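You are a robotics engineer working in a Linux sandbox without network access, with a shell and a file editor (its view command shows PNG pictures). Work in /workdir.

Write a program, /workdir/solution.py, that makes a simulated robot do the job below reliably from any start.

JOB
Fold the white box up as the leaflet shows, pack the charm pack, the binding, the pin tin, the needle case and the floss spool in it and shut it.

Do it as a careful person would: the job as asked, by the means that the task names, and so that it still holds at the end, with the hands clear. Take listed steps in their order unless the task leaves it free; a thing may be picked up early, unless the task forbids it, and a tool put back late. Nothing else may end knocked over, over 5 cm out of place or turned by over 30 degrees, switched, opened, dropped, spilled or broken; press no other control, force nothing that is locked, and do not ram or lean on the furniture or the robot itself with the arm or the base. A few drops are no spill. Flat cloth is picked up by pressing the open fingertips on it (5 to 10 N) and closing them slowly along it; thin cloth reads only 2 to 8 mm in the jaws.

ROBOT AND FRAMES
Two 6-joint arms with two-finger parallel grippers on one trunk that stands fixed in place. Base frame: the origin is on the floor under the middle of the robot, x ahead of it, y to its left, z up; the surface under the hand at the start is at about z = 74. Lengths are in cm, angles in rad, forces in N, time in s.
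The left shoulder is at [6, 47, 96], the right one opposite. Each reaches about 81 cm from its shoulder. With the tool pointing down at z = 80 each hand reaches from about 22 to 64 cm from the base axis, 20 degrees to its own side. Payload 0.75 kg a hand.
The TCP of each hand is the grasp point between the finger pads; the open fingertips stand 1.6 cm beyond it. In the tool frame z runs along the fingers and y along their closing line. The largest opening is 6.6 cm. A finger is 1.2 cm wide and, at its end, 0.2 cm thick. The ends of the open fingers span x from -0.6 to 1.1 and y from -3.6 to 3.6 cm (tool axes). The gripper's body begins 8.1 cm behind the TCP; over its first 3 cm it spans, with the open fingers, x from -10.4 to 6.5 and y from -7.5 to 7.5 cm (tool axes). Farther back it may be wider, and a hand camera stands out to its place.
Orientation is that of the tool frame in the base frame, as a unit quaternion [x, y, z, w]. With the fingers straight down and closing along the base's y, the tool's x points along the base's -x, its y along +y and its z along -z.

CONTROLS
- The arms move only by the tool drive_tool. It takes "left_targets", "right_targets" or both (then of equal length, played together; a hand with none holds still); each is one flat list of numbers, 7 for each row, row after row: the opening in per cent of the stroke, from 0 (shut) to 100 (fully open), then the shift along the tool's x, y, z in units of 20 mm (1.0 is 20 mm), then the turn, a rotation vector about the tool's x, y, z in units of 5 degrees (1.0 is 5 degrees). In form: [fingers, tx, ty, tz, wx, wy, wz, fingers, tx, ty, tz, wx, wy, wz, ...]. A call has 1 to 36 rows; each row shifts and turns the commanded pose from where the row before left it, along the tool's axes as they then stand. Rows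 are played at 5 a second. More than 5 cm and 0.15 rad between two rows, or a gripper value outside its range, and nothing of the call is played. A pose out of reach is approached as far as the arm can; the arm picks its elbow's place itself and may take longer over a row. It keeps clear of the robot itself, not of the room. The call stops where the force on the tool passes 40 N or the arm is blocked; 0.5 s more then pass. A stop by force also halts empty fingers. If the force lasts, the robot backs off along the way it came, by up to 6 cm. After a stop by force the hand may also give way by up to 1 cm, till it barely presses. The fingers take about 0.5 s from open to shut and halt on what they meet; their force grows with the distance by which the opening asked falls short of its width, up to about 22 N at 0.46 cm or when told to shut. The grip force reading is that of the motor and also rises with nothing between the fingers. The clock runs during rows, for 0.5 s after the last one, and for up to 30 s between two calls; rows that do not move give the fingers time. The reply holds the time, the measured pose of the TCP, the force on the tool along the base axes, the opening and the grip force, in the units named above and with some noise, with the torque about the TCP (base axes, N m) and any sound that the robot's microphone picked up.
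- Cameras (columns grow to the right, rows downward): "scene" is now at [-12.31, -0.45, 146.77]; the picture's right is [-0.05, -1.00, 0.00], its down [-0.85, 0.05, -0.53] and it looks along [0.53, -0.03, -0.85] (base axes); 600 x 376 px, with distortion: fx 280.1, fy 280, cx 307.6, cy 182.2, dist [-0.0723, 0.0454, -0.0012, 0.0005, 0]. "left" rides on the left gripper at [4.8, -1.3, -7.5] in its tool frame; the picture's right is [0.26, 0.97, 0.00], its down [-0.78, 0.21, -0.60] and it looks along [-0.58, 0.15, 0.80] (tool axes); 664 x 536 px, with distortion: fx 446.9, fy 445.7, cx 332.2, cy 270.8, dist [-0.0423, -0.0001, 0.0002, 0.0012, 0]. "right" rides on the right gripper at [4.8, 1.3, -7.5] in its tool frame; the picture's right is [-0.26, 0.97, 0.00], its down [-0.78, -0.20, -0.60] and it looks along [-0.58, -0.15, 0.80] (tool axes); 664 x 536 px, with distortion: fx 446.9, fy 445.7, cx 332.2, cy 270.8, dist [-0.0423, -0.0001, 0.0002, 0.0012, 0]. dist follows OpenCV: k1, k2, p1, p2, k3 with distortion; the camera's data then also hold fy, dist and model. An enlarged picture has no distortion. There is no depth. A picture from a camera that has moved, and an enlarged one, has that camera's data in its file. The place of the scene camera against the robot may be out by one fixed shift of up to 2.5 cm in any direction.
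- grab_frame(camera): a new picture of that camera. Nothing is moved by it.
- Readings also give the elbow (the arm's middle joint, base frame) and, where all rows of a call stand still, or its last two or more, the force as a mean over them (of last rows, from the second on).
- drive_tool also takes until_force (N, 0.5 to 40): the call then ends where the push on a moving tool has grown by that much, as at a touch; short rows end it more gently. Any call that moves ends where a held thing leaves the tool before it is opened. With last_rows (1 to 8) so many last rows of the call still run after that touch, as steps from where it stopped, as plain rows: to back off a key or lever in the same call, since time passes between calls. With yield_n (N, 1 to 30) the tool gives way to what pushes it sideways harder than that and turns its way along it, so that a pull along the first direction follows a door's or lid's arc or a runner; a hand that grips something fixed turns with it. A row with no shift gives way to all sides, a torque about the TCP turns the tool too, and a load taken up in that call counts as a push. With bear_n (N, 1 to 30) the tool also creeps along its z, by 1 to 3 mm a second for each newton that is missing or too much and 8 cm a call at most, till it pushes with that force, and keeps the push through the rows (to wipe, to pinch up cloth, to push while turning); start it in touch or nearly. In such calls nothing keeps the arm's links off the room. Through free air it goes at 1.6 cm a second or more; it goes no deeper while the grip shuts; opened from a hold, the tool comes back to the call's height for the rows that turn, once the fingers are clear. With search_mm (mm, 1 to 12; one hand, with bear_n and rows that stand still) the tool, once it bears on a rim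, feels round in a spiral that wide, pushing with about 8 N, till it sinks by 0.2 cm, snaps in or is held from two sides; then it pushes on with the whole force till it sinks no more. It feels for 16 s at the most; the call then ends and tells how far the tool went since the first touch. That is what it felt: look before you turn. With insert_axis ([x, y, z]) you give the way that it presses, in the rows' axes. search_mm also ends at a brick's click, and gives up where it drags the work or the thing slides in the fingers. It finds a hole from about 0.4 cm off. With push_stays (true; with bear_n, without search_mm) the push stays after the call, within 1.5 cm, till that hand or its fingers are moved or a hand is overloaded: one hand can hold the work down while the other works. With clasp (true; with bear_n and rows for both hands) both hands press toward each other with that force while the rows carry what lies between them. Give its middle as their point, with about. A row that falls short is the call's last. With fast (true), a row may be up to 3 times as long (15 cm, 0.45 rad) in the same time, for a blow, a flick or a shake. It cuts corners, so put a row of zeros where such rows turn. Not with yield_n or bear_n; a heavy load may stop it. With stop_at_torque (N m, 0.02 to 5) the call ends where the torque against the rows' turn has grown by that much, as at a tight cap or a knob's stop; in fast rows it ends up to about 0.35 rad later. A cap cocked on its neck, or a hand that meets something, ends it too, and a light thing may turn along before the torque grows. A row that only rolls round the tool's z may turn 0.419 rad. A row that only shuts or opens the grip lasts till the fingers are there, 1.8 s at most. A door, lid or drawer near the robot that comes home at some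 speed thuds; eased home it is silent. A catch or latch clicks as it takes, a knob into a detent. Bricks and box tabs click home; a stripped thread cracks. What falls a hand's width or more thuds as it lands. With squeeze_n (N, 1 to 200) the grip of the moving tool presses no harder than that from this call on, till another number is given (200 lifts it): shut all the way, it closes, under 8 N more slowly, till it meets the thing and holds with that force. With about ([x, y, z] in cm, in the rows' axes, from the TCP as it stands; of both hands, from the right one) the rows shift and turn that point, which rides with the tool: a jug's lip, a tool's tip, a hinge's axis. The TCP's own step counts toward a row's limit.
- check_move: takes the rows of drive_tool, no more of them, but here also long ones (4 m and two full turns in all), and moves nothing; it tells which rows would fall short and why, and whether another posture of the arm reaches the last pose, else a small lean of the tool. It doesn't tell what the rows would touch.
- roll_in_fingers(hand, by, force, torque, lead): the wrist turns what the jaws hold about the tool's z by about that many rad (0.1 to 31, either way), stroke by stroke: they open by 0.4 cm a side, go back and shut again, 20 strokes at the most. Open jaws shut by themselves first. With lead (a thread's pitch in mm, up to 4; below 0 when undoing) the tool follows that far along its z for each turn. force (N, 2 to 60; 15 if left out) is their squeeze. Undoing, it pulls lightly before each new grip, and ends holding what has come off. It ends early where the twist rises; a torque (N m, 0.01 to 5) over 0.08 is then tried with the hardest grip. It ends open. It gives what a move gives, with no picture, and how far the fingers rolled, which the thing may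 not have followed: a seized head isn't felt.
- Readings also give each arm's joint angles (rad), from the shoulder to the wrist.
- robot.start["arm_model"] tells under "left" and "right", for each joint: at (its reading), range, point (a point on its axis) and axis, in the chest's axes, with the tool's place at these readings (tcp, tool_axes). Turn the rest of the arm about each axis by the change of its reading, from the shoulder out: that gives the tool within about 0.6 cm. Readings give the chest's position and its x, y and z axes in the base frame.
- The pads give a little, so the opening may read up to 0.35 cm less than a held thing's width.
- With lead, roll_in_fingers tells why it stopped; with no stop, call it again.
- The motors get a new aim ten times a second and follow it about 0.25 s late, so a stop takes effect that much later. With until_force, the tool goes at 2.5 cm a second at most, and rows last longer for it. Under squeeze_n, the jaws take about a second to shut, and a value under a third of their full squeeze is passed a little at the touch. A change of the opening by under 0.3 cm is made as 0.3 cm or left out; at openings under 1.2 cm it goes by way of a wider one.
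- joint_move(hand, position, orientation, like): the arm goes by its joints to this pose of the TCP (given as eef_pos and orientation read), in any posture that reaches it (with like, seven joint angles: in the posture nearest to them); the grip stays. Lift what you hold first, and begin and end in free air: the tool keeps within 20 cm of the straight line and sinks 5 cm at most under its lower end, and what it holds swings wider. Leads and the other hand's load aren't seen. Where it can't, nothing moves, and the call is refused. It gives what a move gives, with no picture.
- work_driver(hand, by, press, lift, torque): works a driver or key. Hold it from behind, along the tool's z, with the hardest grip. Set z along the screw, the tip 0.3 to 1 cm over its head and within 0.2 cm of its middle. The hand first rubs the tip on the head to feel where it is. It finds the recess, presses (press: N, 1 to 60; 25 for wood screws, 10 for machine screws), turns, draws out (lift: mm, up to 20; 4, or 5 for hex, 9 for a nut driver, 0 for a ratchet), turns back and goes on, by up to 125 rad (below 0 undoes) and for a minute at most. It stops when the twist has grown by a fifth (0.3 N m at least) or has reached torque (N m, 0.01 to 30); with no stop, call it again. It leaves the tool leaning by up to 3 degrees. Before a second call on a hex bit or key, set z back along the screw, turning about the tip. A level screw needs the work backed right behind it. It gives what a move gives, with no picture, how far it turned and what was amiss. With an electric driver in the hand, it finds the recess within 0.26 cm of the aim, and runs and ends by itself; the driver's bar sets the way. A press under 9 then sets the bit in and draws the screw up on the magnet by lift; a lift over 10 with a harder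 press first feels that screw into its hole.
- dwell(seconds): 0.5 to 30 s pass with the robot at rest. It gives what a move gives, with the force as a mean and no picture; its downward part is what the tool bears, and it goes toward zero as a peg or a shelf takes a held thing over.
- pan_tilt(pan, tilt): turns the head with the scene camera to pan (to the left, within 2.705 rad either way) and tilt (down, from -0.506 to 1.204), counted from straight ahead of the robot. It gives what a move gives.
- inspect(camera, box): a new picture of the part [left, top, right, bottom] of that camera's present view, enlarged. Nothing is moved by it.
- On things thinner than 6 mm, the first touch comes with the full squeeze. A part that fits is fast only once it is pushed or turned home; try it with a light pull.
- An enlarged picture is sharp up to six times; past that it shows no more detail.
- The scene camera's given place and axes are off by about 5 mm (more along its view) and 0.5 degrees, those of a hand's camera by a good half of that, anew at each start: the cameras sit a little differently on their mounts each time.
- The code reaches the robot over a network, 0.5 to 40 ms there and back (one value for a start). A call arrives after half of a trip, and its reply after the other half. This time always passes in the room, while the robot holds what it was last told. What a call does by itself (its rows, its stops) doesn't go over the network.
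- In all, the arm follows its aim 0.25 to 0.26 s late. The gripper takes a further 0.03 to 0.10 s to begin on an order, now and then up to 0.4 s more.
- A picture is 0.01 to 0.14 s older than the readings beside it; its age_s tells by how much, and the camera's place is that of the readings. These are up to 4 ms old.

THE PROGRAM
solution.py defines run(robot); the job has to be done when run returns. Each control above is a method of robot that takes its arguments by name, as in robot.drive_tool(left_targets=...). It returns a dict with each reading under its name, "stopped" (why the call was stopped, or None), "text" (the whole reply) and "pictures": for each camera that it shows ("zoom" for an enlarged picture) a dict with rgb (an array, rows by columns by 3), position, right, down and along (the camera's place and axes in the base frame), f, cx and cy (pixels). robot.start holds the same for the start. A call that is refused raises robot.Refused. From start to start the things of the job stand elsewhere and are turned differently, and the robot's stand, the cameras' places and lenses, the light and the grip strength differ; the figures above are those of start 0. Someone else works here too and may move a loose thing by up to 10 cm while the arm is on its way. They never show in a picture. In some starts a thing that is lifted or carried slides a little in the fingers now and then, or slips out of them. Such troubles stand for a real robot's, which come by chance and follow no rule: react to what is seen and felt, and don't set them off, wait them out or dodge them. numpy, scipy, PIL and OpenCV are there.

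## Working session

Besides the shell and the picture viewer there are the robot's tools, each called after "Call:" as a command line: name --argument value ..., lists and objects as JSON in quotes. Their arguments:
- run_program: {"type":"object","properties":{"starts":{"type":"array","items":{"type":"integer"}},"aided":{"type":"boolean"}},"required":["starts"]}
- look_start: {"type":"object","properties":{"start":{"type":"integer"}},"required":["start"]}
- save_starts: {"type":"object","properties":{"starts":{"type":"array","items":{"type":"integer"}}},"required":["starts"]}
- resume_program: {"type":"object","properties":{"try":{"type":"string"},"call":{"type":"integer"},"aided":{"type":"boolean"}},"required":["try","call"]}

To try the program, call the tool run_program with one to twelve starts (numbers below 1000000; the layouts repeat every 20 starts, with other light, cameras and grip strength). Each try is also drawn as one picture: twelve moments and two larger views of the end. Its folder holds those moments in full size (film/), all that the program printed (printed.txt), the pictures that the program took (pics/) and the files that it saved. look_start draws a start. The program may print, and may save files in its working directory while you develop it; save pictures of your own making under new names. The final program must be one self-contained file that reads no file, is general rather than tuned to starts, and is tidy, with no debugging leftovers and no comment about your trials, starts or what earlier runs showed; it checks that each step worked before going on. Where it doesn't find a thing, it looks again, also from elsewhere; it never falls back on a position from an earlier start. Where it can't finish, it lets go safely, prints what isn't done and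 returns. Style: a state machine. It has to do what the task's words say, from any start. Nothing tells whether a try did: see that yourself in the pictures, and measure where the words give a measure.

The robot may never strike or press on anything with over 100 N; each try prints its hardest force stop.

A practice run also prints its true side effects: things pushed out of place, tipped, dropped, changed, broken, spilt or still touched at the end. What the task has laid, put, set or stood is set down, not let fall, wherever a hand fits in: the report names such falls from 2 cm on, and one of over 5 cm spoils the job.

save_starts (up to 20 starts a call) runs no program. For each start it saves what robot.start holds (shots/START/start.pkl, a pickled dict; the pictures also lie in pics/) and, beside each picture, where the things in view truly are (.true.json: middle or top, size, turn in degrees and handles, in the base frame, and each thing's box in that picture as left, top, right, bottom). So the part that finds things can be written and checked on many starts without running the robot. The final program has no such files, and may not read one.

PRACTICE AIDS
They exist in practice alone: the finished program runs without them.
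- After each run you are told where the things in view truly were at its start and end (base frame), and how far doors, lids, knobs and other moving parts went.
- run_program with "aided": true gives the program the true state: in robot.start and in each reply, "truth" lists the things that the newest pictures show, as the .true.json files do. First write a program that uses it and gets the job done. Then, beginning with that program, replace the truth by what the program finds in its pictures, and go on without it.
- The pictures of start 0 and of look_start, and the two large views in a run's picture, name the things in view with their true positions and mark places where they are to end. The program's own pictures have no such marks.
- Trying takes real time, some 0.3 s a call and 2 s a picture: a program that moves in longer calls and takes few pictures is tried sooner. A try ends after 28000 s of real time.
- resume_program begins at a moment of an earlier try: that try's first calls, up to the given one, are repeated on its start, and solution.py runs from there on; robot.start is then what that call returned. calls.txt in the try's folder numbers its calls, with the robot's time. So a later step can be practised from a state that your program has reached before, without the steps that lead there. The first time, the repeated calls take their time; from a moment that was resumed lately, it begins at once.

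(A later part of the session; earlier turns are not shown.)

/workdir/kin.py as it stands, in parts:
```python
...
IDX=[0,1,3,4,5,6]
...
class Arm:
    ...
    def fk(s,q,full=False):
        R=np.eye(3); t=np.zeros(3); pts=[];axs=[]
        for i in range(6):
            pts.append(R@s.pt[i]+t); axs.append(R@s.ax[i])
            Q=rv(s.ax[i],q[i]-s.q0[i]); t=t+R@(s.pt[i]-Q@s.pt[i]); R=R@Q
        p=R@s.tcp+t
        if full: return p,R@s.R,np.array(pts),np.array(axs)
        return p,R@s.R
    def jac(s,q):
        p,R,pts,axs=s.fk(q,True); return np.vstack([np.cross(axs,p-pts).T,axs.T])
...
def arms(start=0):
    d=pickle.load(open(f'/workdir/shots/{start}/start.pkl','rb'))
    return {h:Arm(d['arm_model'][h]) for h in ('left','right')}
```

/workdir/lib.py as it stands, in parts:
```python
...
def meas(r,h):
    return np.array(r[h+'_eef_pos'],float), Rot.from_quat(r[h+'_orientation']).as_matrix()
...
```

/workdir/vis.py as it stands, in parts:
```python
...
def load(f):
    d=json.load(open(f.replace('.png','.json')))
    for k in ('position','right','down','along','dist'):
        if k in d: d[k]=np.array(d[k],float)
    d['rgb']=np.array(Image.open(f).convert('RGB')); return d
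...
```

```bash
cd /workdir; ls; cat lib.py
```

```text
__pycache__
fits4.pkl
flat.py
geo.py
kin.py
lib.py
mont.py
pics
runs
shots
solution.py
start0
t.py
t2.py
v
vis.py
import numpy as np, pickle, json, time
from scipy.spatial.transform import Rotation as Rot, Slerp

DOWN = np.array([[-1,0,0],[0,1,0],[0,0,-1.]])
def rot(axis, deg):
    if isinstance(axis,str): axis={'x':[1,0,0],'y':[0,1,0],'z':[0,0,1]}[axis]
    a=np.array(axis,float); return Rot.from_rotvec(a/np.linalg.norm(a)*np.radians(deg)).as_matrix()
def meas(r,h):
    return np.array(r[h+'_eef_pos'],float), Rot.from_quat(r[h+'_orientation']).as_matrix()
class Bot:
    def __init__(s, robot):
        s.r = robot; s.last = robot.start; s.log=[]
        s.cmd = {h:meas(robot.start,h) for h in ('left','right')}
        s.g={h:min(100,robot.start[h+'_gripper_width']/6.6*100) for h in ('left','right')}
    def note(s,tag,r):
        s.log.append((tag,{k:v for k,v in r.items() if k not in('pictures',)},{h:s.cmd[h] for h in s.cmd}))
        if 'left_eef_pos' in r: s.last=r
    def save(s): pickle.dump(s.log,open('log.pkl','wb'))
    def rows(s,h,way,step=3.0,turn=0.12):
        out=[]
        for w in way:
            p,R=np.array(w[0],float),w[1]
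            if len(w)>2 and w[2] is not None: g1=w[2]
            else: g1=s.g[h]
            p0,R0 = s.cmd[h]
            rv = Rot.from_matrix(R0.T@R).as_rotvec()
            n = int(max(1,np.ceil(np.linalg.norm(p-p0)/step-1e-6),np.ceil(np.linalg.norm(rv)/turn-1e-6)))
            Rc=R0
            for i in range(n):
                out.append([float(x) for x in [g1]+list(Rc.T@(p-p0)/n/2)+list(np.degrees(rv/n)/5)])
                Rc = Rc@Rot.from_rotvec(rv/n).as_matrix()
            s.cmd[h]=(p,R); s.g[h]=g1
        return out
    def path(s,h,way,step=3.0,turn=0.12,tag='',quiet=False,**kw):
        rows=s.rows(h,way,step,turn)
        for i in range(0,len(rows),36):
            r = s.r.drive_tool(**{h+'_targets':sum(rows[i:i+36],[])},**kw)
            s.note(tag,r)
            if r['stopped']:
                s.cmd[h]=meas(r,h); break
        if not quiet: s.show(h,tag,r)
        return r
    def show(s,h,tag,r):
        p,R=meas(r,h)
        print(f"{tag} {h[0]} t={r['t']} cmd={np.round(s.cmd[h][0],2)} err={np.round(p-s.cmd[h][0],2)} rerr={np.round(np.degrees(Rot.from_matrix(R@s.cmd[h][1].T).as_rotvec()),1)} F={r[h+'_contact_force']} w={r[h+'_gripper_width']} {r['stopped'] or ''}")
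    def go(s,h,p,R=None,g=None,**kw):
        return s.path(h,[(p,s.cmd[h][1] if R is None else R,g)],**kw)
    def pic(s,cam,tag=''):
        r=s.r.grab_frame(camera=cam); s.note('pic '+cam+' '+tag,r); return r
    def zoom(s,cam,box,tag=''):
        r=s.r.inspect(camera=cam,box=[int(x) for x in box]); s.note('zoom '+cam+' '+tag,r); return r
    def zoom_at(s,cam,pic,P,w):
        d=np.array(P)-pic['position']; z=d@pic['along']
        x,y=d@pic['right']/z,d@pic['down']/z
        r2=x*x+y*y; k=1+pic['dist'][0]*r2+pic['dist'][1]*r2*r2
        cx,cy=pic['cx']+pic['f']*x*k,pic['cy']+pic['f']*y*k
        H,W=pic['rgb'].shape[:2]
        hw=w/2/z*pic['f']; hh=hw*H/W
        return s.zoom(cam,[max(0,cx-hw),max(0,cy-hh),min(W,cx+hw),min(H,cy+hh)])
def tool(yaw=0,tilt=0,toward=0):
    """yaw: turn about the vertical; tilt: fingers lean so that they point toward azimuth 'toward'."""
    ax=[np.sin(np.radians(toward)),-np.cos(np.radians(toward)),0]
    return rot(ax,tilt)@rot('z',yaw)@DOWN
from kin import Arm, IDX
CAL={0:{'left':[0.94,1.25,-1.42,-2.98,1.52,2.69],'right':[1.37,0.34,-0.09,-3.24,-2.11,1.01]}}
SHORT={'left side':'Ls','right side':'Rs','front wall':'Fw','wall top':'Wt','inner wall':'Iw','back wall':'Bw','left front ear':'LF','right front ear':'RF','left back ear':'LB','right back ear':'RB','lid':'Lid','lid flap':'Tk','left lid wing':'LW','right lid wing':'RW'}
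class Dev(Bot):
    """Works in true coordinates of the fingertip point (tool z + 1.6), in the frame of the box."""
    def __init__(s,robot,start=0,box=None):
        super().__init__(robot)
        am=pickle.load(open(f'/workdir/shots/{start}/start.pkl','rb'))['arm_model']
        s.arm={h:Arm(am[h]) for h in ('left','right')}
        s.dq={h:np.radians(CAL[start][h]) for h in s.arm}
        s.q={h:np.array(robot.start[h+'_joint angles'])[IDX] for h in s.arm}
        s.c,s.Rb=np.array([43.08,22.2,74.]),rot('z',-6.2)
        s.ang={}
    def tips(s,h,r=None):
        r=r or s.last; p,R=meas(r,h); q=np.array(r[h+'_joint angles'])[IDX]; A=s.arm[h]
        p0,R0=A.fk(q); p1,R1=A.fk(q+s.dq[h]); Rt=R1@R0.T@R
        return s.Rb.T@(p+p1-p0+1.6*Rt[:,2]-s.c), s.Rb.T@Rt
    def conv(s,h,p,R):
        R=s.Rb@R; p=s.c+s.Rb@np.array(p,float)-1.6*R[:,2]; A=s.arm[h]
        q,e=A.ik(p,R,np.array(s.last[h+'_joint angles'])[IDX])
        if e>0.1: print('IK miss',h,p.round(1),round(e,2))
        p0,R0=A.fk(q); p1,R1=A.fk(q-s.dq[h])
        return p+p1-p0,R1@R0.T@R
    def mv(s,h,way,tag='',step=2.0,say=True,**kw):
        if not isinstance(way,list): way=[way]
        r=s.path(h,[s.conv(h,w[0],w[1])+tuple(w[2:]) for w in way],step=step,tag=tag,quiet=True,**kw)
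        if say: s.tell(h,tag,r,way[-1][0])
        return r
    def settle(s,h,p,R,g=None,n=2,tag='',axes=(1,1,1),**kw):
        p=np.array(p,float); off=np.zeros(3)
        s.mv(h,(p,R,g),say=False,**kw)
        for i in range(n):
            e=(p-s.tips(h)[0])*axes
            if np.abs(e).max()<0.08: break
            off+=e; s.mv(h,(p+off,R,g),say=False)
        s.tell(h,tag,s.last,p); return off
    def tell(s,h,tag,r,aim=None):
        p,R=s.tips(h,r); F=s.Rb.T@np.array(r[h+'_contact_force'])
        snd=[l for l in r['text'].split('\n') if 'sound' in l or 'heard' in l]
        print(f"[{len(s.log)}] {tag} {h[0]} aim={np.round(aim,1) if aim is not None else ''} tip={np.round(p,2)} F={np.round(F).astype(int)} w={r[h+'_gripper_width']} {(r['stopped'] or '')[:60]} {snd or ''} | {s.truth(r)}")
    def truth(s,r):
        out=''
        for t in r.get('truth') or []:
            n=t['name'][10:]
            if t['name']=='white box':
                d=s.Rb.T@(np.array(t['centre'])-s.c); s.tb=t
                dy=t['yaw']-np.degrees(np.arctan2(s.Rb[1,0],s.Rb[0,0]))
                if np.abs(d-[0,0,0.1]).max()>0.15 or abs(dy)>0.7 or t['tilt']: out+=f"box{np.round(d,1)} yaw{dy:.0f} tilt{t['tilt']} "
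            elif t['name'].startswith('white box') and n in SHORT:
                s.ang[SHORT[n]]=t['now']
                if abs(t['now'])>0.5: out+=f"{SHORT[n]}={t['now']:.0f} "
        return out
    def rebox(s,r=None):
        r=r or s.last; T={t['name']:t for t in r['truth']}; t=T['white box']
        yaw=t['yaw']
        for n,k in (('front wall',180),('back wall',0),('left side',90),('right side',-90)):
            if 'white box '+n in T:
                d=np.array(T['white box '+n]['pivot'])-t['centre']
                y=np.degrees(np.arctan2(d[1],d[0]))-90-k; y=(y+180)%360-180
                yaw=0.5*(yaw+y) if abs(yaw-y)<2 else y; break
        s.c,s.Rb=np.r_[t['centre'][:2],74.],rot('z',yaw)
        print('box',s.c,round(yaw,1))
def hand_on(H,out,phi,w,d=0.0,z=0.0,flip=1):
    """Pose of the tip centre when the inner fingertip is d inside hinge point H; out = outward unit vector; phi = inward lean."""
    out=np.array(out,float); up=np.array([0,0,1.]); a=np.radians(phi)
    y=out*np.cos(a)+up*np.sin(a); zt=out*np.sin(a)-up*np.cos(a)
    p=np.array(H,float)-d*out+z*up+y*w/2
    y=y*flip
    return p,np.array([np.cross(y,zt),y,zt]).T
def still(b,h,g,n=1,tag='',say=True,**kw):
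    b.g[h]=g
    r=b.r.drive_tool(**{h+'_targets':[g,0,0,0,0,0,0]*n},**kw); b.note(tag,r)
    if say: b.tell(h,tag,r)
    return r
def raw(b,h,rows,tag='',say=True,**kw):
    r=b.r.drive_tool(**{h+'_targets':[float(x) for row in rows for x in row]},**kw); b.note(tag,r); b.g[h]=rows[-1][0]
    b.cmd[h]=meas(r,h)
    if say: b.tell(h,tag,r)
    return r
```

```bash
cd /workdir; cat kin.py vis.py flat.py t2.py; cat solution.py
```

```text
import numpy as np, pickle
from scipy.spatial.transform import Rotation as Rot
IDX=[0,1,3,4,5,6]
def rv(a,t):
    K=np.array([[0,-a[2],a[1]],[a[2],0,-a[0]],[-a[1],a[0],0]]); return np.eye(3)+np.sin(t)*K+(1-np.cos(t))*K@K
class Arm:
    def __init__(s,m,chest=(0,0,96)):
        s.q0=np.array(m['at'])[IDX]; s.pt=np.array(m['point'])[IDX]+chest; s.ax=np.array(m['axis'])[IDX]; s.ax/=np.linalg.norm(s.ax,axis=1)[:,None]
        s.rng=np.array(m['range'])[IDX]; s.tcp=np.array(m['tcp'])+chest; s.R=Rot.from_matrix(np.array(m['tool_axes']).T).as_matrix()
    def fk(s,q,full=False):
        R=np.eye(3); t=np.zeros(3); pts=[];axs=[]
        for i in range(6):
            pts.append(R@s.pt[i]+t); axs.append(R@s.ax[i])
            Q=rv(s.ax[i],q[i]-s.q0[i]); t=t+R@(s.pt[i]-Q@s.pt[i]); R=R@Q
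        p=R@s.tcp+t
        if full: return p,R@s.R,np.array(pts),np.array(axs)
        return p,R@s.R
    def jac(s,q):
        p,R,pts,axs=s.fk(q,True); return np.vstack([np.cross(axs,p-pts).T,axs.T])
    def ik(s,p,R,q=None,it=60):
        q=(s.q0 if q is None else q).copy()
        for _ in range(it):
            p0,R0=s.fk(q); e=np.r_[p-p0,20*Rot.from_matrix(R@R0.T).as_rotvec()]
            if np.linalg.norm(e)<1e-3: break
            J=s.jac(q); J[3:]*=20
            d=np.linalg.solve(J.T@J+0.5*np.eye(6),J.T@e); d*=min(1,0.3/np.abs(d).max())
            q=np.clip(q+d,s.rng[:,0],s.rng[:,1])
        return q,np.linalg.norm(e)
def arms(start=0):
    d=pickle.load(open(f'/workdir/shots/{start}/start.pkl','rb'))
    return {h:Arm(d['arm_model'][h]) for h in ('left','right')}
import json, numpy as np, cv2
from PIL import Image
def load(f):
    d=json.load(open(f.replace('.png','.json')))
    for k in ('position','right','down','along','dist'):
        if k in d: d[k]=np.array(d[k],float)
    d['rgb']=np.array(Image.open(f).convert('RGB')); return d
def proj(pic,P):
    d=np.asarray(P,float)-pic['position']; z=d@pic['along']
    x,y=d@pic['right']/z,d@pic['down']/z
    if 'dist' in pic:
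        k1,k2,p1,p2,k3=pic['dist']; r2=x*x+y*y; k=1+k1*r2+k2*r2*r2+k3*r2**3
        x,y=x*k+2*p1*x*y+p2*(r2+2*x*x), y*k+p1*(r2+2*y*y)+2*p2*x*y
    return np.stack([pic['cx']+pic['f']*x,pic['cy']+pic.get('fy',pic['f'])*y],-1)
from vis import *
from scipy.spatial.transform import Rotation as Rot
from scipy.ndimage import map_coordinates, gaussian_filter
# half outline (u>0), counter-clockwise chains; card lies to the left of the direction of travel
HALF=[[(0,-19.6),(3.2,-19.6),(3.35,-19.88),(6.55,-19.88),(6.7,-19.6),(8.55,-19.6),(8.9,-14.5)],
      [(9.45,-15.2),(12.7,-15.2),(13.75,-13.2),(13.75,-9.3)],[(13.95,-9.3),(13.95,9.3)],[(13.75,9.3),(13.75,12.85),(12.7,14.78),(9.45,14.78)],
      [(8.75,15.1),(10.1,15.7),(11.1,16.9),(12.65,19.4),(12.65,30.35),(8.75,31.9)],[(8.15,32.6),(7.0,36.5),(0,36.5)],
      [(3.2,-9.18),(3.2,-8.7),(6.85,-8.7),(6.85,-9.18),(3.2,-9.18)]]
def samples(half=HALF,step=0.5):
    P=[];N=[];I=[];k=0
    for ch in half:
        for a,b in zip(ch[:-1],ch[1:]):
            a=np.array(a);b=np.array(b);L=np.linalg.norm(b-a);d=(b-a)/L
            if L>1:
                for t in np.linspace(0.3,L-0.3,max(2,int(L/step))):
                    for s in (1,-1):
                        P.append((a+d*t)*[s,1]);N.append(np.array([d[1],-d[0]])*[s,1]);I.append((k,t/L,s))
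            k+=1
    P=np.c_[P,np.full(len(P),0.3)];N=np.c_[N,np.zeros(len(N))]
    return P,N,np.array(I)
def moved(pic,x):
    R=Rot.from_rotvec(x[3:6]).as_matrix(); q=dict(pic); q['position']=pic['position']+x[:3]
    for k in ('right','down','along'): q[k]=R@pic[k]
    return q
def feature(rgb):
    f=rgb.astype(np.float32); return gaussian_filter(f[...,2],0.7)
def search(pic,F,P,N,rad):
    q=proj(pic,P); T=np.cross(N,[0,0,1]); t=proj(pic,P+0.05*T)-q; t/=np.linalg.norm(t,axis=1)[:,None]
    n=np.c_[t[:,1],-t[:,0]]; n*=np.sign(((proj(pic,P+0.05*N)-q)*n).sum(1))[:,None]
    H,W=F.shape; z=(P-pic['position'])@pic['along']
    ok=(q[:,0]>4)&(q[:,0]<W-5)&(q[:,1]>4)&(q[:,1]<H-5)&(z>3)
    d=(P-pic['position']); ok&=z>0.6*np.linalg.norm(d,axis=1)
    s=np.arange(-rad-3,rad+3.01,0.5)
    v=0
    for o in (-1.5,0,1.5):
        pts=q[:,None]+s[None,:,None]*n[:,None]+o*t[:,None]
        v=v+map_coordinates(F,[pts[...,1],pts[...,0]],order=1,mode='nearest')/3
    g=(v[:,4:-8]-v[:,8:-4])
    far=v[:,12:]; ins=v[:,:-12]
    lev=np.percentile(F,90)
    g=np.where((ins>0.6*lev),g,0)
    j=np.clip(g.argmax(1),1,g.shape[1]-2); r=np.arange(len(j))
    a,b,c=g[r,j-1],g[r,j],g[r,j+1]
    off=s[6:-6][j]+0.5*np.clip(0.5*(a-c)/np.minimum(a-2*b+c,-1e-6),-1,1)
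    pf=q+(off+9)[:,None]*n
    ok&=(b>0.06*lev)&(map_coordinates(F,[pf[:,1],pf[:,0]],order=1,mode='nearest')>0.3*lev)
    return q+off[:,None]*n,n,ok
def fit(pic,P,N,x0=None,rads=(40,30,20,12,6,4,3,3)):
    F=feature(pic['rgb']); x=np.zeros(6) if x0 is None else x0.copy()
    for rad in rads:
        m,n,ok=search(moved(pic,x),F,P,N,rad)
        if ok.sum()<10: return x,0,9,(m,n,ok)
        f=lambda x:((proj(moved(pic,x),P[ok])-m[ok])*n[ok]).sum(1)
        for it in range(6):
            r=f(x); J=np.array([(f(x+1e-4*e)-r)/1e-4 for e in np.eye(6)]).T
            w=1/(1+(r/(0.2*rad))**2)**2
            L=np.diag(np.r_[[1/1.0]*3,[1/0.06]*3]**2)*(0.15*rad)**2
            x=x-np.linalg.solve(J.T@(J*w[:,None])+L,J.T@(w*r)+L@x)
    r=f(x); inl=np.abs(r)<1.5
    return x,inl.sum(),np.sqrt(np.mean(r[inl]**2)),(m,n,ok)
def draw(pic,P):
    im=pic['rgb'].copy()
    z=(P-pic['position'])@pic['along']; d=np.linalg.norm(P-pic['position'],axis=1)
    for x,y in proj(pic,P[z>0.6*d]): cv2.circle(im,(int(round(x)),int(round(y))),1,(255,0,0),-1)
    return im
def boxpose(s):
    T={}
    for c in ['scene','left','right']:
        for t in json.load(open(f'/workdir/shots/{s%20}/pics/000_{c}.true.json'))['things']: T[t['name'].replace('white box','').strip()]=t
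    M={'':(0,0),'left side':(-11.55,0),'front wall':(0,-12.07),'inner wall':(0,-17.5),'back wall':(0,12.07),'left back ear':(-11.55,12.02),'left front ear':(-11.55,-12.23),'right side':(11.55,0),'wall top':(0,-14.8)}
    A=np.array([M[k] for k in M if k in T]);B=np.array([T[k]['centre'][:2] for k in M if k in T])
    a=A-A.mean(0);b=B-B.mean(0); th=np.arctan2((a[:,0]*b[:,1]-a[:,1]*b[:,0]).sum(),(a*b).sum())
    R=Rot.from_rotvec([0,0,th]).as_matrix(); return np.r_[B.mean(0)-R[:2,:2]@A.mean(0),74.0],R
from flat import *
from kin import *
import pickle
from scipy.optimize import least_squares
np.set_printoptions(precision=2,suppress=True,linewidth=150)
fits=pickle.load(open('fits4.pkl','rb'))
P0,N0,I=samples()
def campose(pic): return pic['position'],Rot.from_matrix(np.array([pic['right'],pic['down'],pic['along']]).T).as_matrix()
def setpose(pic,p,R):
    q=dict(pic); q['position']=p; q['right'],q['down'],q['along']=R.T; return q
for s in (0,3,6):
    c,Rb=boxpose(s); P=P0@Rb.T+c;N=N0@Rb.T; A=arms(s)
    for h in ('left','right'):
        D=[]
        for f,(x,n,rms,r) in fits.items():
            if f'start{s}/' in f and f.endswith(h+'.png') and n>60 and rms<0.52 and '037' not in f:
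                pic=load(f); m,nn,ok=search(moved(pic,x),feature(pic['rgb']),P,N,3)
                q=np.array(r[h+'_joint angles'])[IDX]; p=np.array(r[h+'_eef_pos']); R=Rot.from_quat(r[h+'_orientation']).as_matrix()
                pf,Rf,pts,axs=A[h].fk(q,True)
                tau=np.array([axs[i]@sum(np.cross(pp-pts[i],[0,0,-mm]) for pp,mm,k in [((pts[1]+pts[2])/2,.8,1),((pts[2]+pts[4])/2,.9,2),((pts[4]+pf)/2,.9,5)] if k>=i) for i in range(6)])/30
                D.append((pic,x,m[ok],nn[ok],P[ok],q,p,R,tau,f))
        def pred(z,d):
            pic,x,m,nn,PP,q,p,R,tau,f=d
            p0,R0=A[h].fk(q); p1,R1=A[h].fk(q+z[:6]+z[12:18]*tau)
            dR=R1@R0.T; pt=p+p1-p0; Rt=dR@R
            cp,cR=campose(pic); lp=R.T@(cp-p)+z[6:9]; lR=Rot.from_rotvec(z[9:12]).as_matrix()@R.T@cR
            return setpose(pic,pt+Rt@lp,Rt@lR),pt
        sig=np.r_[[0.04]*6,[0.25]*3,[0.005]*3,1e-5,.02,.02,.02,.02,1e-5]
        def res(z):
            return np.concatenate([((proj(pred(z,d)[0],d[4])-d[2])*d[3]).sum(1)/10 for d in D]+[z/sig])
        o=least_squares(res,np.zeros(18),x_scale=sig); z=o.x
        print(s,h,'dq',np.degrees(z[:6]),'mount',z[6:9],np.degrees(z[9:12]),'flex',np.degrees(z[13:17]))
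        E=[]
        for d in D:
            pp,pt=pred(z,d); mv=moved(d[0],d[1]); a,Ra=campose(pp); b,Rb2=campose(mv)
            e=b+Rb2@Ra.T@(pt-a)-pt; E.append(np.r_[e,np.degrees(Rot.from_matrix(Rb2@Ra.T).as_rotvec())])
        E=np.array(E); print('   rms',np.sqrt((E**2).mean(0)),'max',np.abs(E).max(0), 'px',np.sqrt(np.mean(res(z)[:-18]**2))*10)
import sys; sys.path.insert(0,'/workdir')
from lib import *
np.set_printoptions(suppress=True)
def run(robot):
    b=Dev(robot); sc=robot.start['pictures']['scene']
    b.mv('right',((0,-30,25),tool(0)),say=False,step=3)
    for name,s,flip in (('Rs',1,1),('Ls',-1,-1)):
      for i,(b1,b2,sq) in enumerate(((2,10,10),(2,15,22),(6,6,22))):
        print('---',name,b1,b2,sq)
        H=np.array([s*9.15,0,0]); out=(s,0,0)
        P=lambda phi,w,d=0,z=0:hand_on(H,out,phi,w,d,z,flip)
        if i==0: b.mv('left',P(-3,6.6,1.1,12)+(100,),say=False,step=3)
        b.settle('left',*P(-3,6.6,1.1,1.2),100,tag='over',squeeze_n=200)
        still(b,'left',100,5,'bear',bear_n=b1)
        still(b,'left',85,3,'close',bear_n=b1)
        still(b,'left',85,5,'bear',bear_n=b2)
        still(b,'left',0,5,'shut',bear_n=b2,squeeze_n=sq)
        if i==0: b.pic('left')
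        w=b.last['left_gripper_width']
        raw(b,'left',[[0,0,0,0,flip*0.6,0,0]]*6,'roll',bear_n=b2,about=[0,-flip*w/2,1.6])
        print('lean',np.degrees(np.arcsin(b.tips('left')[1][0,2]*s)).round(1))
        raw(b,'left',[[100,0,0,0,0,0,0]]*3+[[100,0,0,-1,0,0,0]]*2,'open',squeeze_n=200)
        b.rebox()
    b.save()
```

View /workdir/start0/pics/000_scene.png

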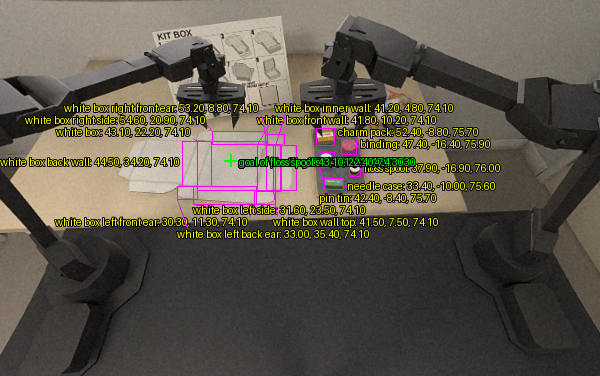

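```bash
cd /workdir; ls v | head -80; python3 -c "
import json
d=json.load(open('shots/0/pics/000_scene.true.json'))
for k in d:
    if k!='things': print(k,d[k])
for t in d['things']: print(t)
"; ls runs; tail -30 runs/008_start0/printed.txt
```

```text
a.png
all0.png
all1.png
b.png
c.png
f0.png
f3.png
f6.png
time_s 0.0
{'name': 'white box', 'centre': [43.1, 22.2, 74.1], 'size': [18.3, 19.3, 0.3], 'yaw': -6.0, 'tilt': 0, 'foot_top_z': [74.0, 74.3], 'box': [197, 141, 266, 190]}
{'name': 'charm pack', 'centre': [52.4, -8.8, 75.7], 'size': [5.5, 5.5, 1.8], 'yaw': -86.0, 'tilt': 0, 'foot_top_z': [74.8, 76.6], 'box': [316, 128, 334, 145]}
{'name': 'white box inside', 'top': [43.1, 22.4, 74.3], 'size': [15.6, 15.6], 'yaw': -6.0}
{'name': 'binding', 'centre': [47.4, -16.4, 75.9], 'size': [5.0, 5.0, 2.2], 'yaw': -90.0, 'tilt': 0, 'foot_top_z': [74.8, 77.0], 'box': [341, 139, 356, 154]}
{'name': 'pin tin', 'centre': [42.4, -8.4, 75.7], 'size': [4.9, 4.9, 1.9], 'yaw': -90.0, 'tilt': 0, 'foot_top_z': [74.8, 76.7], 'box': [319, 152, 334, 167]}
{'name': 'needle case', 'centre': [33.4, -10.0, 75.6], 'size': [5.6, 2.8, 1.7], 'yaw': -96.0, 'tilt': 0, 'foot_top_z': [74.8, 76.5], 'box': [324, 178, 343, 189]}
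{'name': 'floss spool', 'centre': [37.9, -16.9, 76.0], 'size': [3.2, 3.0, 2.4], 'yaw': -90.0, 'tilt': 0, 'foot_top_z': [74.8, 77.2], 'box': [349, 163, 360, 176]}
{'name': 'white box left side', 'centre': [31.6, 23.5, 74.1], 'moves': 'turns', 'axis': [0.11, 0.99, 0.0], 'pivot': [34.0, 23.2, 74.1], 'now': 0.0, 'shut_open': [90.0, 0.0], 'box': [193, 186, 256, 204]}
{'name': 'white box front wall', 'centre': [41.8, 10.2, 74.1], 'moves': 'turns', 'axis': [-0.99, 0.11, 0.0], 'pivot': [42.0, 12.6, 74.1], 'now': -0.0, 'shut_open': [90.0, 0.0], 'box': [257, 144, 280, 191]}
{'name': 'white box wall top', 'centre': [41.5, 7.5, 74.1], 'moves': 'turns', 'axis': [-0.99, 0.11, 0.0], 'pivot': [41.5, 7.8, 74.1], 'now': -0.0, 'shut_open': [90.0, 0.0], 'box': [273, 145, 281, 190]}
{'name': 'white box left front ear', 'centre': [30.3, 11.3, 74.1], 'handles': [[31.0, 9.0, 74.1]], 'moves': 'turns', 'axis': [-0.99, 0.11, 0.0], 'pivot': [30.5, 14.2, 74.1], 'now': -0.0, 'shut_open': [90.0, 0.0], 'box': [254, 190, 275, 204]}
{'name': 'white box back wall', 'centre': [44.5, 34.2, 74.1], 'moves': 'turns', 'axis': [0.99, -0.11, 0.0], 'pivot': [44.2, 31.8, 74.1], 'now': -0.0, 'shut_open': [90.0, 0.0], 'box': [182, 141, 211, 186]}
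{'name': 'white box right side', 'centre': [54.6, 20.9, 74.1], 'moves': 'turns', 'axis': [-0.11, -0.99, 0.0], 'pivot': [52.2, 21.2, 74.1], 'now': 0.0, 'shut_open': [90.0, 0.0], 'box': [212, 131, 267, 144]}
{'name': 'white box inner wall', 'centre': [41.2, 4.8, 74.1], 'handles': [[41.0, 3.3, 74.1]], 'moves': 'turns', 'axis': [-0.99, 0.11, 0.0], 'pivot': [41.4, 7.2, 74.1], 'now': 0.0, 'shut_open': [90.0, 0.0], 'box': [275, 145, 296, 190]}
{'name': 'white box left back ear', 'centre': [33.0, 35.4, 74.1], 'handles': [[34.2, 37.4, 74.1]], 'moves': 'turns', 'axis': [0.99, -0.11, 0.0], 'pivot': [32.6, 32.8, 74.1], 'now': 0.0, 'shut_open': [90.0, 0.0], 'box': [177, 186, 197, 199]}
{'name': 'white box right front ear', 'centre': [53.2, 8.8, 74.1], 'handles': [[52.6, 6.5, 74.1]], 'moves': 'turns', 'axis': [-0.99, 0.11, 0.0], 'pivot': [53.6, 11.7, 74.1], 'now': -0.0, 'shut_open': [90.0, 0.0], 'box': [265, 134, 284, 145]}
002_start0
003_start0
004_start0
004_start3
004_start6
005_start0
006_start0
007_start0
008_start0
009_start0
010_start0
--- -4 5
[4] over l aim=[-11.    0.    1.5] tip=[-10.98  -0.03   1.43] F=[2 0 3] w=6.6   | 
[5] down l aim=[-11.5   0.2  -1. ] tip=[-11.1    0.03  -0.06] F=[-3  3 21] w=6.6   | 
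[6] close l aim=[-11.5   0.2  -1. ] tip=[-11.51   0.04  -0.09] F=[-5  3 26] w=5.78   | 
[8] roll0 l aim=[-11.5   0.2  -0.8] tip=[-11.2   -0.01  -0.06] F=[-7  5 13] w=5.08   | Ls=1 
[9] roll5 l aim=[-11.5   0.2  -0.5] tip=[-11.2   -0.01   0.15] F=[-9  6 14] w=5.08   | Ls=7 
[10] roll10 l aim=[-11.5   0.2  -0.3] tip=[-11.    -0.01   0.33] F=[-3  2  8] w=4.55   | 
[11] roll15 l aim=[-11.4   0.2  -0.1] tip=[-11.06  -0.01   0.32] F=[-3  3  3] w=2.54   | box[-0.8 -0.1  0.1] yaw-1 tilt0 
[12] roll25 l aim=[-11.3   0.2   0.4] tip=[-11.19  -0.03   0.6 ] F=[-7  3  3] w=0.0   | box[-0.9 -0.2  0.1] yaw-1 tilt0 
[14] open l aim=[-11.3   0.2   0.4] tip=[-11.49  -0.23   1.3 ] F=[-11   4  17] w=6.27   | box[ 0.3 -0.3  0.1] yaw-1 tilt0 
[15] up l aim=[-11.8   0.2   8.4] tip=[-11.7    0.11   7.96] F=[ 5 -2 -5] w=6.57   | box[ 0.4 -0.3  0.1] yaw-1 tilt0 
box [43.4 21.9 74. ] -7.1
--- -4 8
[18] over l aim=[-11.    0.    1.5] tip=[-10.95   0.02   1.47] F=[ 7 -3 -4] w=6.57   | 
[19] down l aim=[-11.2  -0.   -1. ] tip=[-10.73  -0.21  -0.06] F=[-4  4 19] w=6.6   | 
[20] close l aim=[-11.2  -0.   -1. ] tip=[-11.6   -0.23  -0.18] F=[-10   4  28] w=4.82   | 
[22] roll0 l aim=[-11.2  -0.   -0.8] tip=[-11.15  -0.42  -0.06] F=[-9  3 15] w=4.55   | box[ 0.4 -0.1  0.1] yaw0 tilt0 Ls=3 
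[23] roll5 l aim=[-11.2  -0.   -0.6] tip=[-11.13  -0.42   0.11] F=[-10   4  15] w=4.55   | box[ 0.4 -0.1  0.1] yaw0 tilt0 Ls=8 
[24] roll10 l aim=[-11.2  -0.   -0.4] tip=[-11.08  -0.41   0.33] F=[-8  4 13] w=4.55   | box[ 0.4 -0.1  0.1] yaw0 tilt0 Ls=13 
[25] roll15 l aim=[-11.1  -0.   -0.2] tip=[-11.03  -0.42   0.52] F=[-8  4 12] w=4.55   | box[ 0.4 -0.1  0.1] yaw0 tilt0 Ls=17 
[26] roll25 l aim=[-11.   -0.    0.2] tip=[-10.89  -0.39   0.9 ] F=[-10   3  12] w=4.55   | box[ 0.4 -0.1  0.1] yaw0 tilt0 Ls=28 
[28] open l aim=[-11.   -0.    0.2] tip=[-11.15  -0.49   1.26] F=[-8  4 19] w=6.27   | box[ 0.8 -0.2  0.1] yaw0 tilt0 Ls=7 
[29] up l aim=[-11.5  -0.    8.2] tip=[-11.39  -0.08   7.66] F=[ 4 -2 -5] w=6.6   | box[ 0.9 -0.2  0.2] yaw0 tilt0 Ls=7 
box [44.3 21.6 74. ] -6.8
```

```bash
cd /workdir; ls runs/002_start0/pics runs/003_start0/pics | head -60; cat runs/003_start0/calls.txt | head -30
```

```text
runs/002_start0/pics:
000_left.json
000_left.png
000_right.json
000_right.png
000_scene.json
000_scene.png
004_scene.json
004_scene.png
005_zoom.json
005_zoom.png
006_zoom.json
006_zoom.png
007_zoom.json
007_zoom.png
008_zoom.json
008_zoom.png
010_left.json
010_left.png
011_zoom.json
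011_zoom.png
013_left.json
013_left.png
014_scene.json
014_scene.png

runs/003_start0/pics:
000_left.json
000_left.png
000_right.json
000_right.png
000_scene.json
000_scene.png
004_scene.json
004_scene.png
005_zoom.json
005_zoom.png
006_zoom.json
006_zoom.png
007_zoom.json
007_zoom.png
008_zoom.json
008_zoom.png
009_zoom.json
009_zoom.png
010_zoom.json
010_zoom.png
011_zoom.json
011_zoom.png
012_zoom.json
012_zoom.png
013_zoom.json
013_zoom.png
014_zoom.json
014_zoom.png
015_zoom.json
015_zoom.png
016_zoom.json
016_zoom.png
017_zoom.json
1 3.8 s drive_tool
2 6.1 s drive_tool
3 6.1 s grab_frame
4 6.1 s inspect
5 6.1 s inspect
6 6.1 s inspect
7 6.1 s inspect
8 6.1 s inspect
9 6.1 s inspect
10 6.1 s inspect
11 6.1 s inspect
12 6.2 s inspect
13 6.2 s inspect
14 6.2 s inspect
15 6.2 s inspect
16 6.2 s inspect
17 10.3 s drive_tool
18 11.0 s drive_tool
19 11.7 s drive_tool
20 12.4 s drive_tool
21 13.2 s drive_tool
22 13.9 s drive_tool
23 14.6 s drive_tool
24 14.6 s inspect
25 16.5 s drive_tool
26 16.5 s inspect
27 17.6 s drive_tool
28 17.6 s inspect
29 17.6 s grab_frame
30 21.0 s drive_tool
```

View /workdir/runs/002_start0/pics/013_left.png

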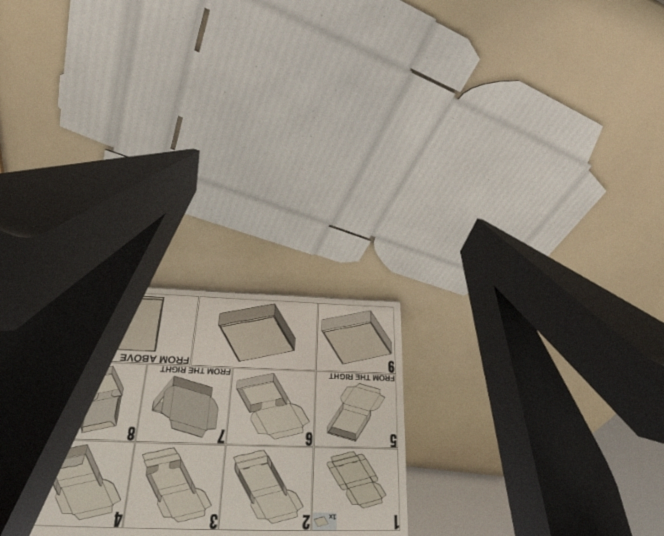

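```bash
cd /workdir; cat > sag.py <<'EOF'
from kin import *
import pickle, glob
from lib import meas
np.set_printoptions(precision=3,suppress=True,linewidth=170)
K=np.array([43,265,227,10,37,10.4])
def grav(A,q):
    pf,Rf,pts,axs=A.fk(q,True)
    L=[((pts[1]+pts[2])/2,1),((pts[2]+pts[4])/2,2),((pts[4]+pf)/2,5)]
    return np.array([[axs[i]@np.cross(pp-pts[i],[0,0,-1.])*(k>=i)/100 for pp,k in L] for i in range(6)])
for s in (0,3,6):
    L=pickle.load(open(f'runs/004_start{s}/log.pkl','rb')); A=arms(s)
    for h in A:
        E=[];G=[];S=[];qp=None;TF=[]
        for tag,r,cmd in L:
            if h+'_eef_pos' not in r: continue
            q=np.array(r[h+'_joint angles'])[IDX]
            if qp is not None and np.abs(q-qp).max()>0.05 and not r['stopped']:
                p,R=meas(r,h); J=A[h].jac(q)
                e=np.linalg.solve(J,np.r_[cmd[h][0]-p,Rot.from_matrix(cmd[h][1]@R.T).as_rotvec()])
                if np.abs(e).max()<0.12:
                    E.append(e);G.append(grav(A[h],q));S.append(np.sign(q-qp)*(np.abs(q-qp)>0.03))
                    J=J.copy();J[:3]/=100
                    TF.append(J.T@np.r_[r[h+'_contact_force'],r[h+'_moment']])
            qp=q
        E,G,S,TF=map(np.array,(E,G,S,TF))
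        print(s,h,len(E))
        for i in range(6):
            g=G[:,i,2] if i>2 else G[:,i,1]+G[:,i,2]+0.9*G[:,i,0]
            X=np.c_[S[:,i],g]; c=np.linalg.lstsq(X,E[:,i],rcond=None)[0]
            print('  j',i,'mean deg',np.degrees(E[:,i].mean()).round(2),'sd',np.degrees(E[:,i].std()).round(2),'fric deg',np.degrees(c[0]).round(2),'grav',np.degrees(c[1]).round(2),'gmean',g.mean().round(2),'res',np.degrees((X@c-E[:,i]).std()).round(2),'k',np.polyfit(E[:,i],TF[:,i],1).round(2))
EOF
python3 sag.py
```

```text
0 left 15
  j 0 mean deg 0.18 sd 0.27 fric deg 0.17 grav 0.0 gmean 0.0 res 0.25 k [-19.08  -0.09]
  j 1 mean deg 0.26 sd 0.49 fric deg 0.34 grav 0.15 gmean 0.76 res 0.38 k [-5.11  0.37]
  j 2 mean deg -0.3 sd 0.58 fric deg 0.21 grav -0.73 gmean 0.39 res 0.52 k [-157.64    0.4 ]
  j 3 mean deg -0.22 sd 0.46 fric deg 0.11 grav 2.8 gmean -0.0 res 0.46 k [-2.07 -0.03]
  j 4 mean deg 0.15 sd 0.33 fric deg 0.17 grav -1.28 gmean -0.01 res 0.3 k [85.62  0.59]
  j 5 mean deg 0.18 sd 0.48 fric deg 0.34 grav 2738.2 gmean 0.0 res 0.38 k [-7.77  0.  ]
0 right 8
  j 0 mean deg 0.03 sd 0.19 fric deg 0.03 grav 0.0 gmean 0.0 res 0.18 k [-35.48   0.08]
  j 1 mean deg -0.28 sd 0.65 fric deg 0.59 grav -0.42 gmean 0.99 res 0.37 k [-52.49   0.28]
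  j 2 mean deg 0.26 sd 0.39 fric deg 0.27 grav 0.57 gmean 0.46 res 0.31 k [-172.85    1.72]
  j 3 mean deg 0.11 sd 0.34 fric deg 0.2 grav -37.75 gmean -0.0 res 0.18 k [-2.69  0.02]
  j 4 mean deg -0.48 sd 0.55 fric deg 0.03 grav -14.79 gmean 0.03 res 0.34 k [-48.6    0.29]
  j 5 mean deg -0.29 sd 0.29 fric deg 0.12 grav 20021.22 gmean -0.0 res 0.27 k [-2.07  0.03]
3 left 15
  j 0 mean deg 0.23 sd 0.36 fric deg 0.27 grav 0.0 gmean 0.0 res 0.3 k [-23.19   0.01]
  j 1 mean deg 0.15 sd 0.5 fric deg 0.4 grav -0.06 gmean 0.76 res 0.36 k [-4.78  0.47]
  j 2 mean deg -0.21 sd 0.64 fric deg 0.14 grav -0.53 gmean 0.39 res 0.61 k [-146.57    0.82]
  j 3 mean deg -0.33 sd 0.41 fric deg 0.17 grav 4.52 gmean -0.0 res 0.41 k [0.85 0.02]
  j 4 mean deg 0.04 sd 0.35 fric deg 0.18 grav 2.23 gmean -0.01 res 0.31 k [32.07  0.82]
  j 5 mean deg 0.33 sd 0.53 fric deg 0.39 grav 17230.29 gmean 0.0 res 0.41 k [-6.78  0.02]
3 right 8
  j 0 mean deg -0.09 sd 0.21 fric deg 0.22 grav 0.0 gmean 0.0 res 0.12 k [-34.32  -0.03]
  j 1 mean deg -0.18 sd 0.74 fric deg 0.61 grav -0.36 gmean 0.99 res 0.47 k [-53.12  -0.06]
  j 2 mean deg 0.19 sd 0.6 fric deg 0.25 grav 0.41 gmean 0.46 res 0.56 k [-86.67   1.  ]
  j 3 mean deg 0.38 sd 0.51 fric deg -0.01 grav -74.74 gmean -0.0 res 0.41 k [-3.27 -0.01]
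  j 4 mean deg -0.41 sd 0.4 fric deg -0.09 grav -13.22 gmean 0.03 res 0.24 k [-45.45   0.37]
  j 5 mean deg -0.54 sd 0.48 fric deg 0.72 grav -6465.78 gmean 0.0 res 0.31 k [-4.93 -0.03]
6 left 15
  j 0 mean deg 0.14 sd 0.34 fric deg 0.27 grav 0.0 gmean 0.0 res 0.25 k [-39.18  -0.05]
  j 1 mean deg 0.14 sd 0.52 fric deg 0.42 grav -0.05 gmean 0.76 res 0.36 k [-11.43   0.42]
  j 2 mean deg -0.35 sd 0.61 fric deg 0.2 grav -0.86 gmean 0.39 res 0.55 k [-172.55    0.27]
  j 3 mean deg -0.69 sd 0.35 fric deg 0.46 grav 13.16 gmean -0.0 res 0.36 k [-8.7  -0.14]
  j 4 mean deg 0.11 sd 0.29 fric deg 0.18 grav -0.94 gmean -0.01 res 0.24 k [138.45   0.59]
  j 5 mean deg 0.39 sd 0.51 fric deg 0.43 grav 16193.98 gmean 0.0 res 0.38 k [-7.71  0.04]
6 right 8
  j 0 mean deg -0.0 sd 0.23 fric deg 0.08 grav 0.0 gmean 0.0 res 0.22 k [17.07  0.12]
  j 1 mean deg -0.33 sd 0.65 fric deg 0.53 grav -0.48 gmean 0.99 res 0.41 k [-49.02  -0.32]
  j 2 mean deg 0.23 sd 0.6 fric deg 0.4 grav 0.52 gmean 0.46 res 0.49 k [-139.23    0.75]
  j 3 mean deg 0.98 sd 0.51 fric deg -0.74 grav -127.46 gmean -0.0 res 0.61 k [-0.81  0.02]
  j 4 mean deg -0.38 sd 0.51 fric deg 0.19 grav -11.4 gmean 0.03 res 0.19 k [28.72  0.54]
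  j 5 mean deg -0.58 sd 0.46 fric deg 0.65 grav -27347.0 gmean 0.0 res 0.26 k [-4.08 -0.02]
```

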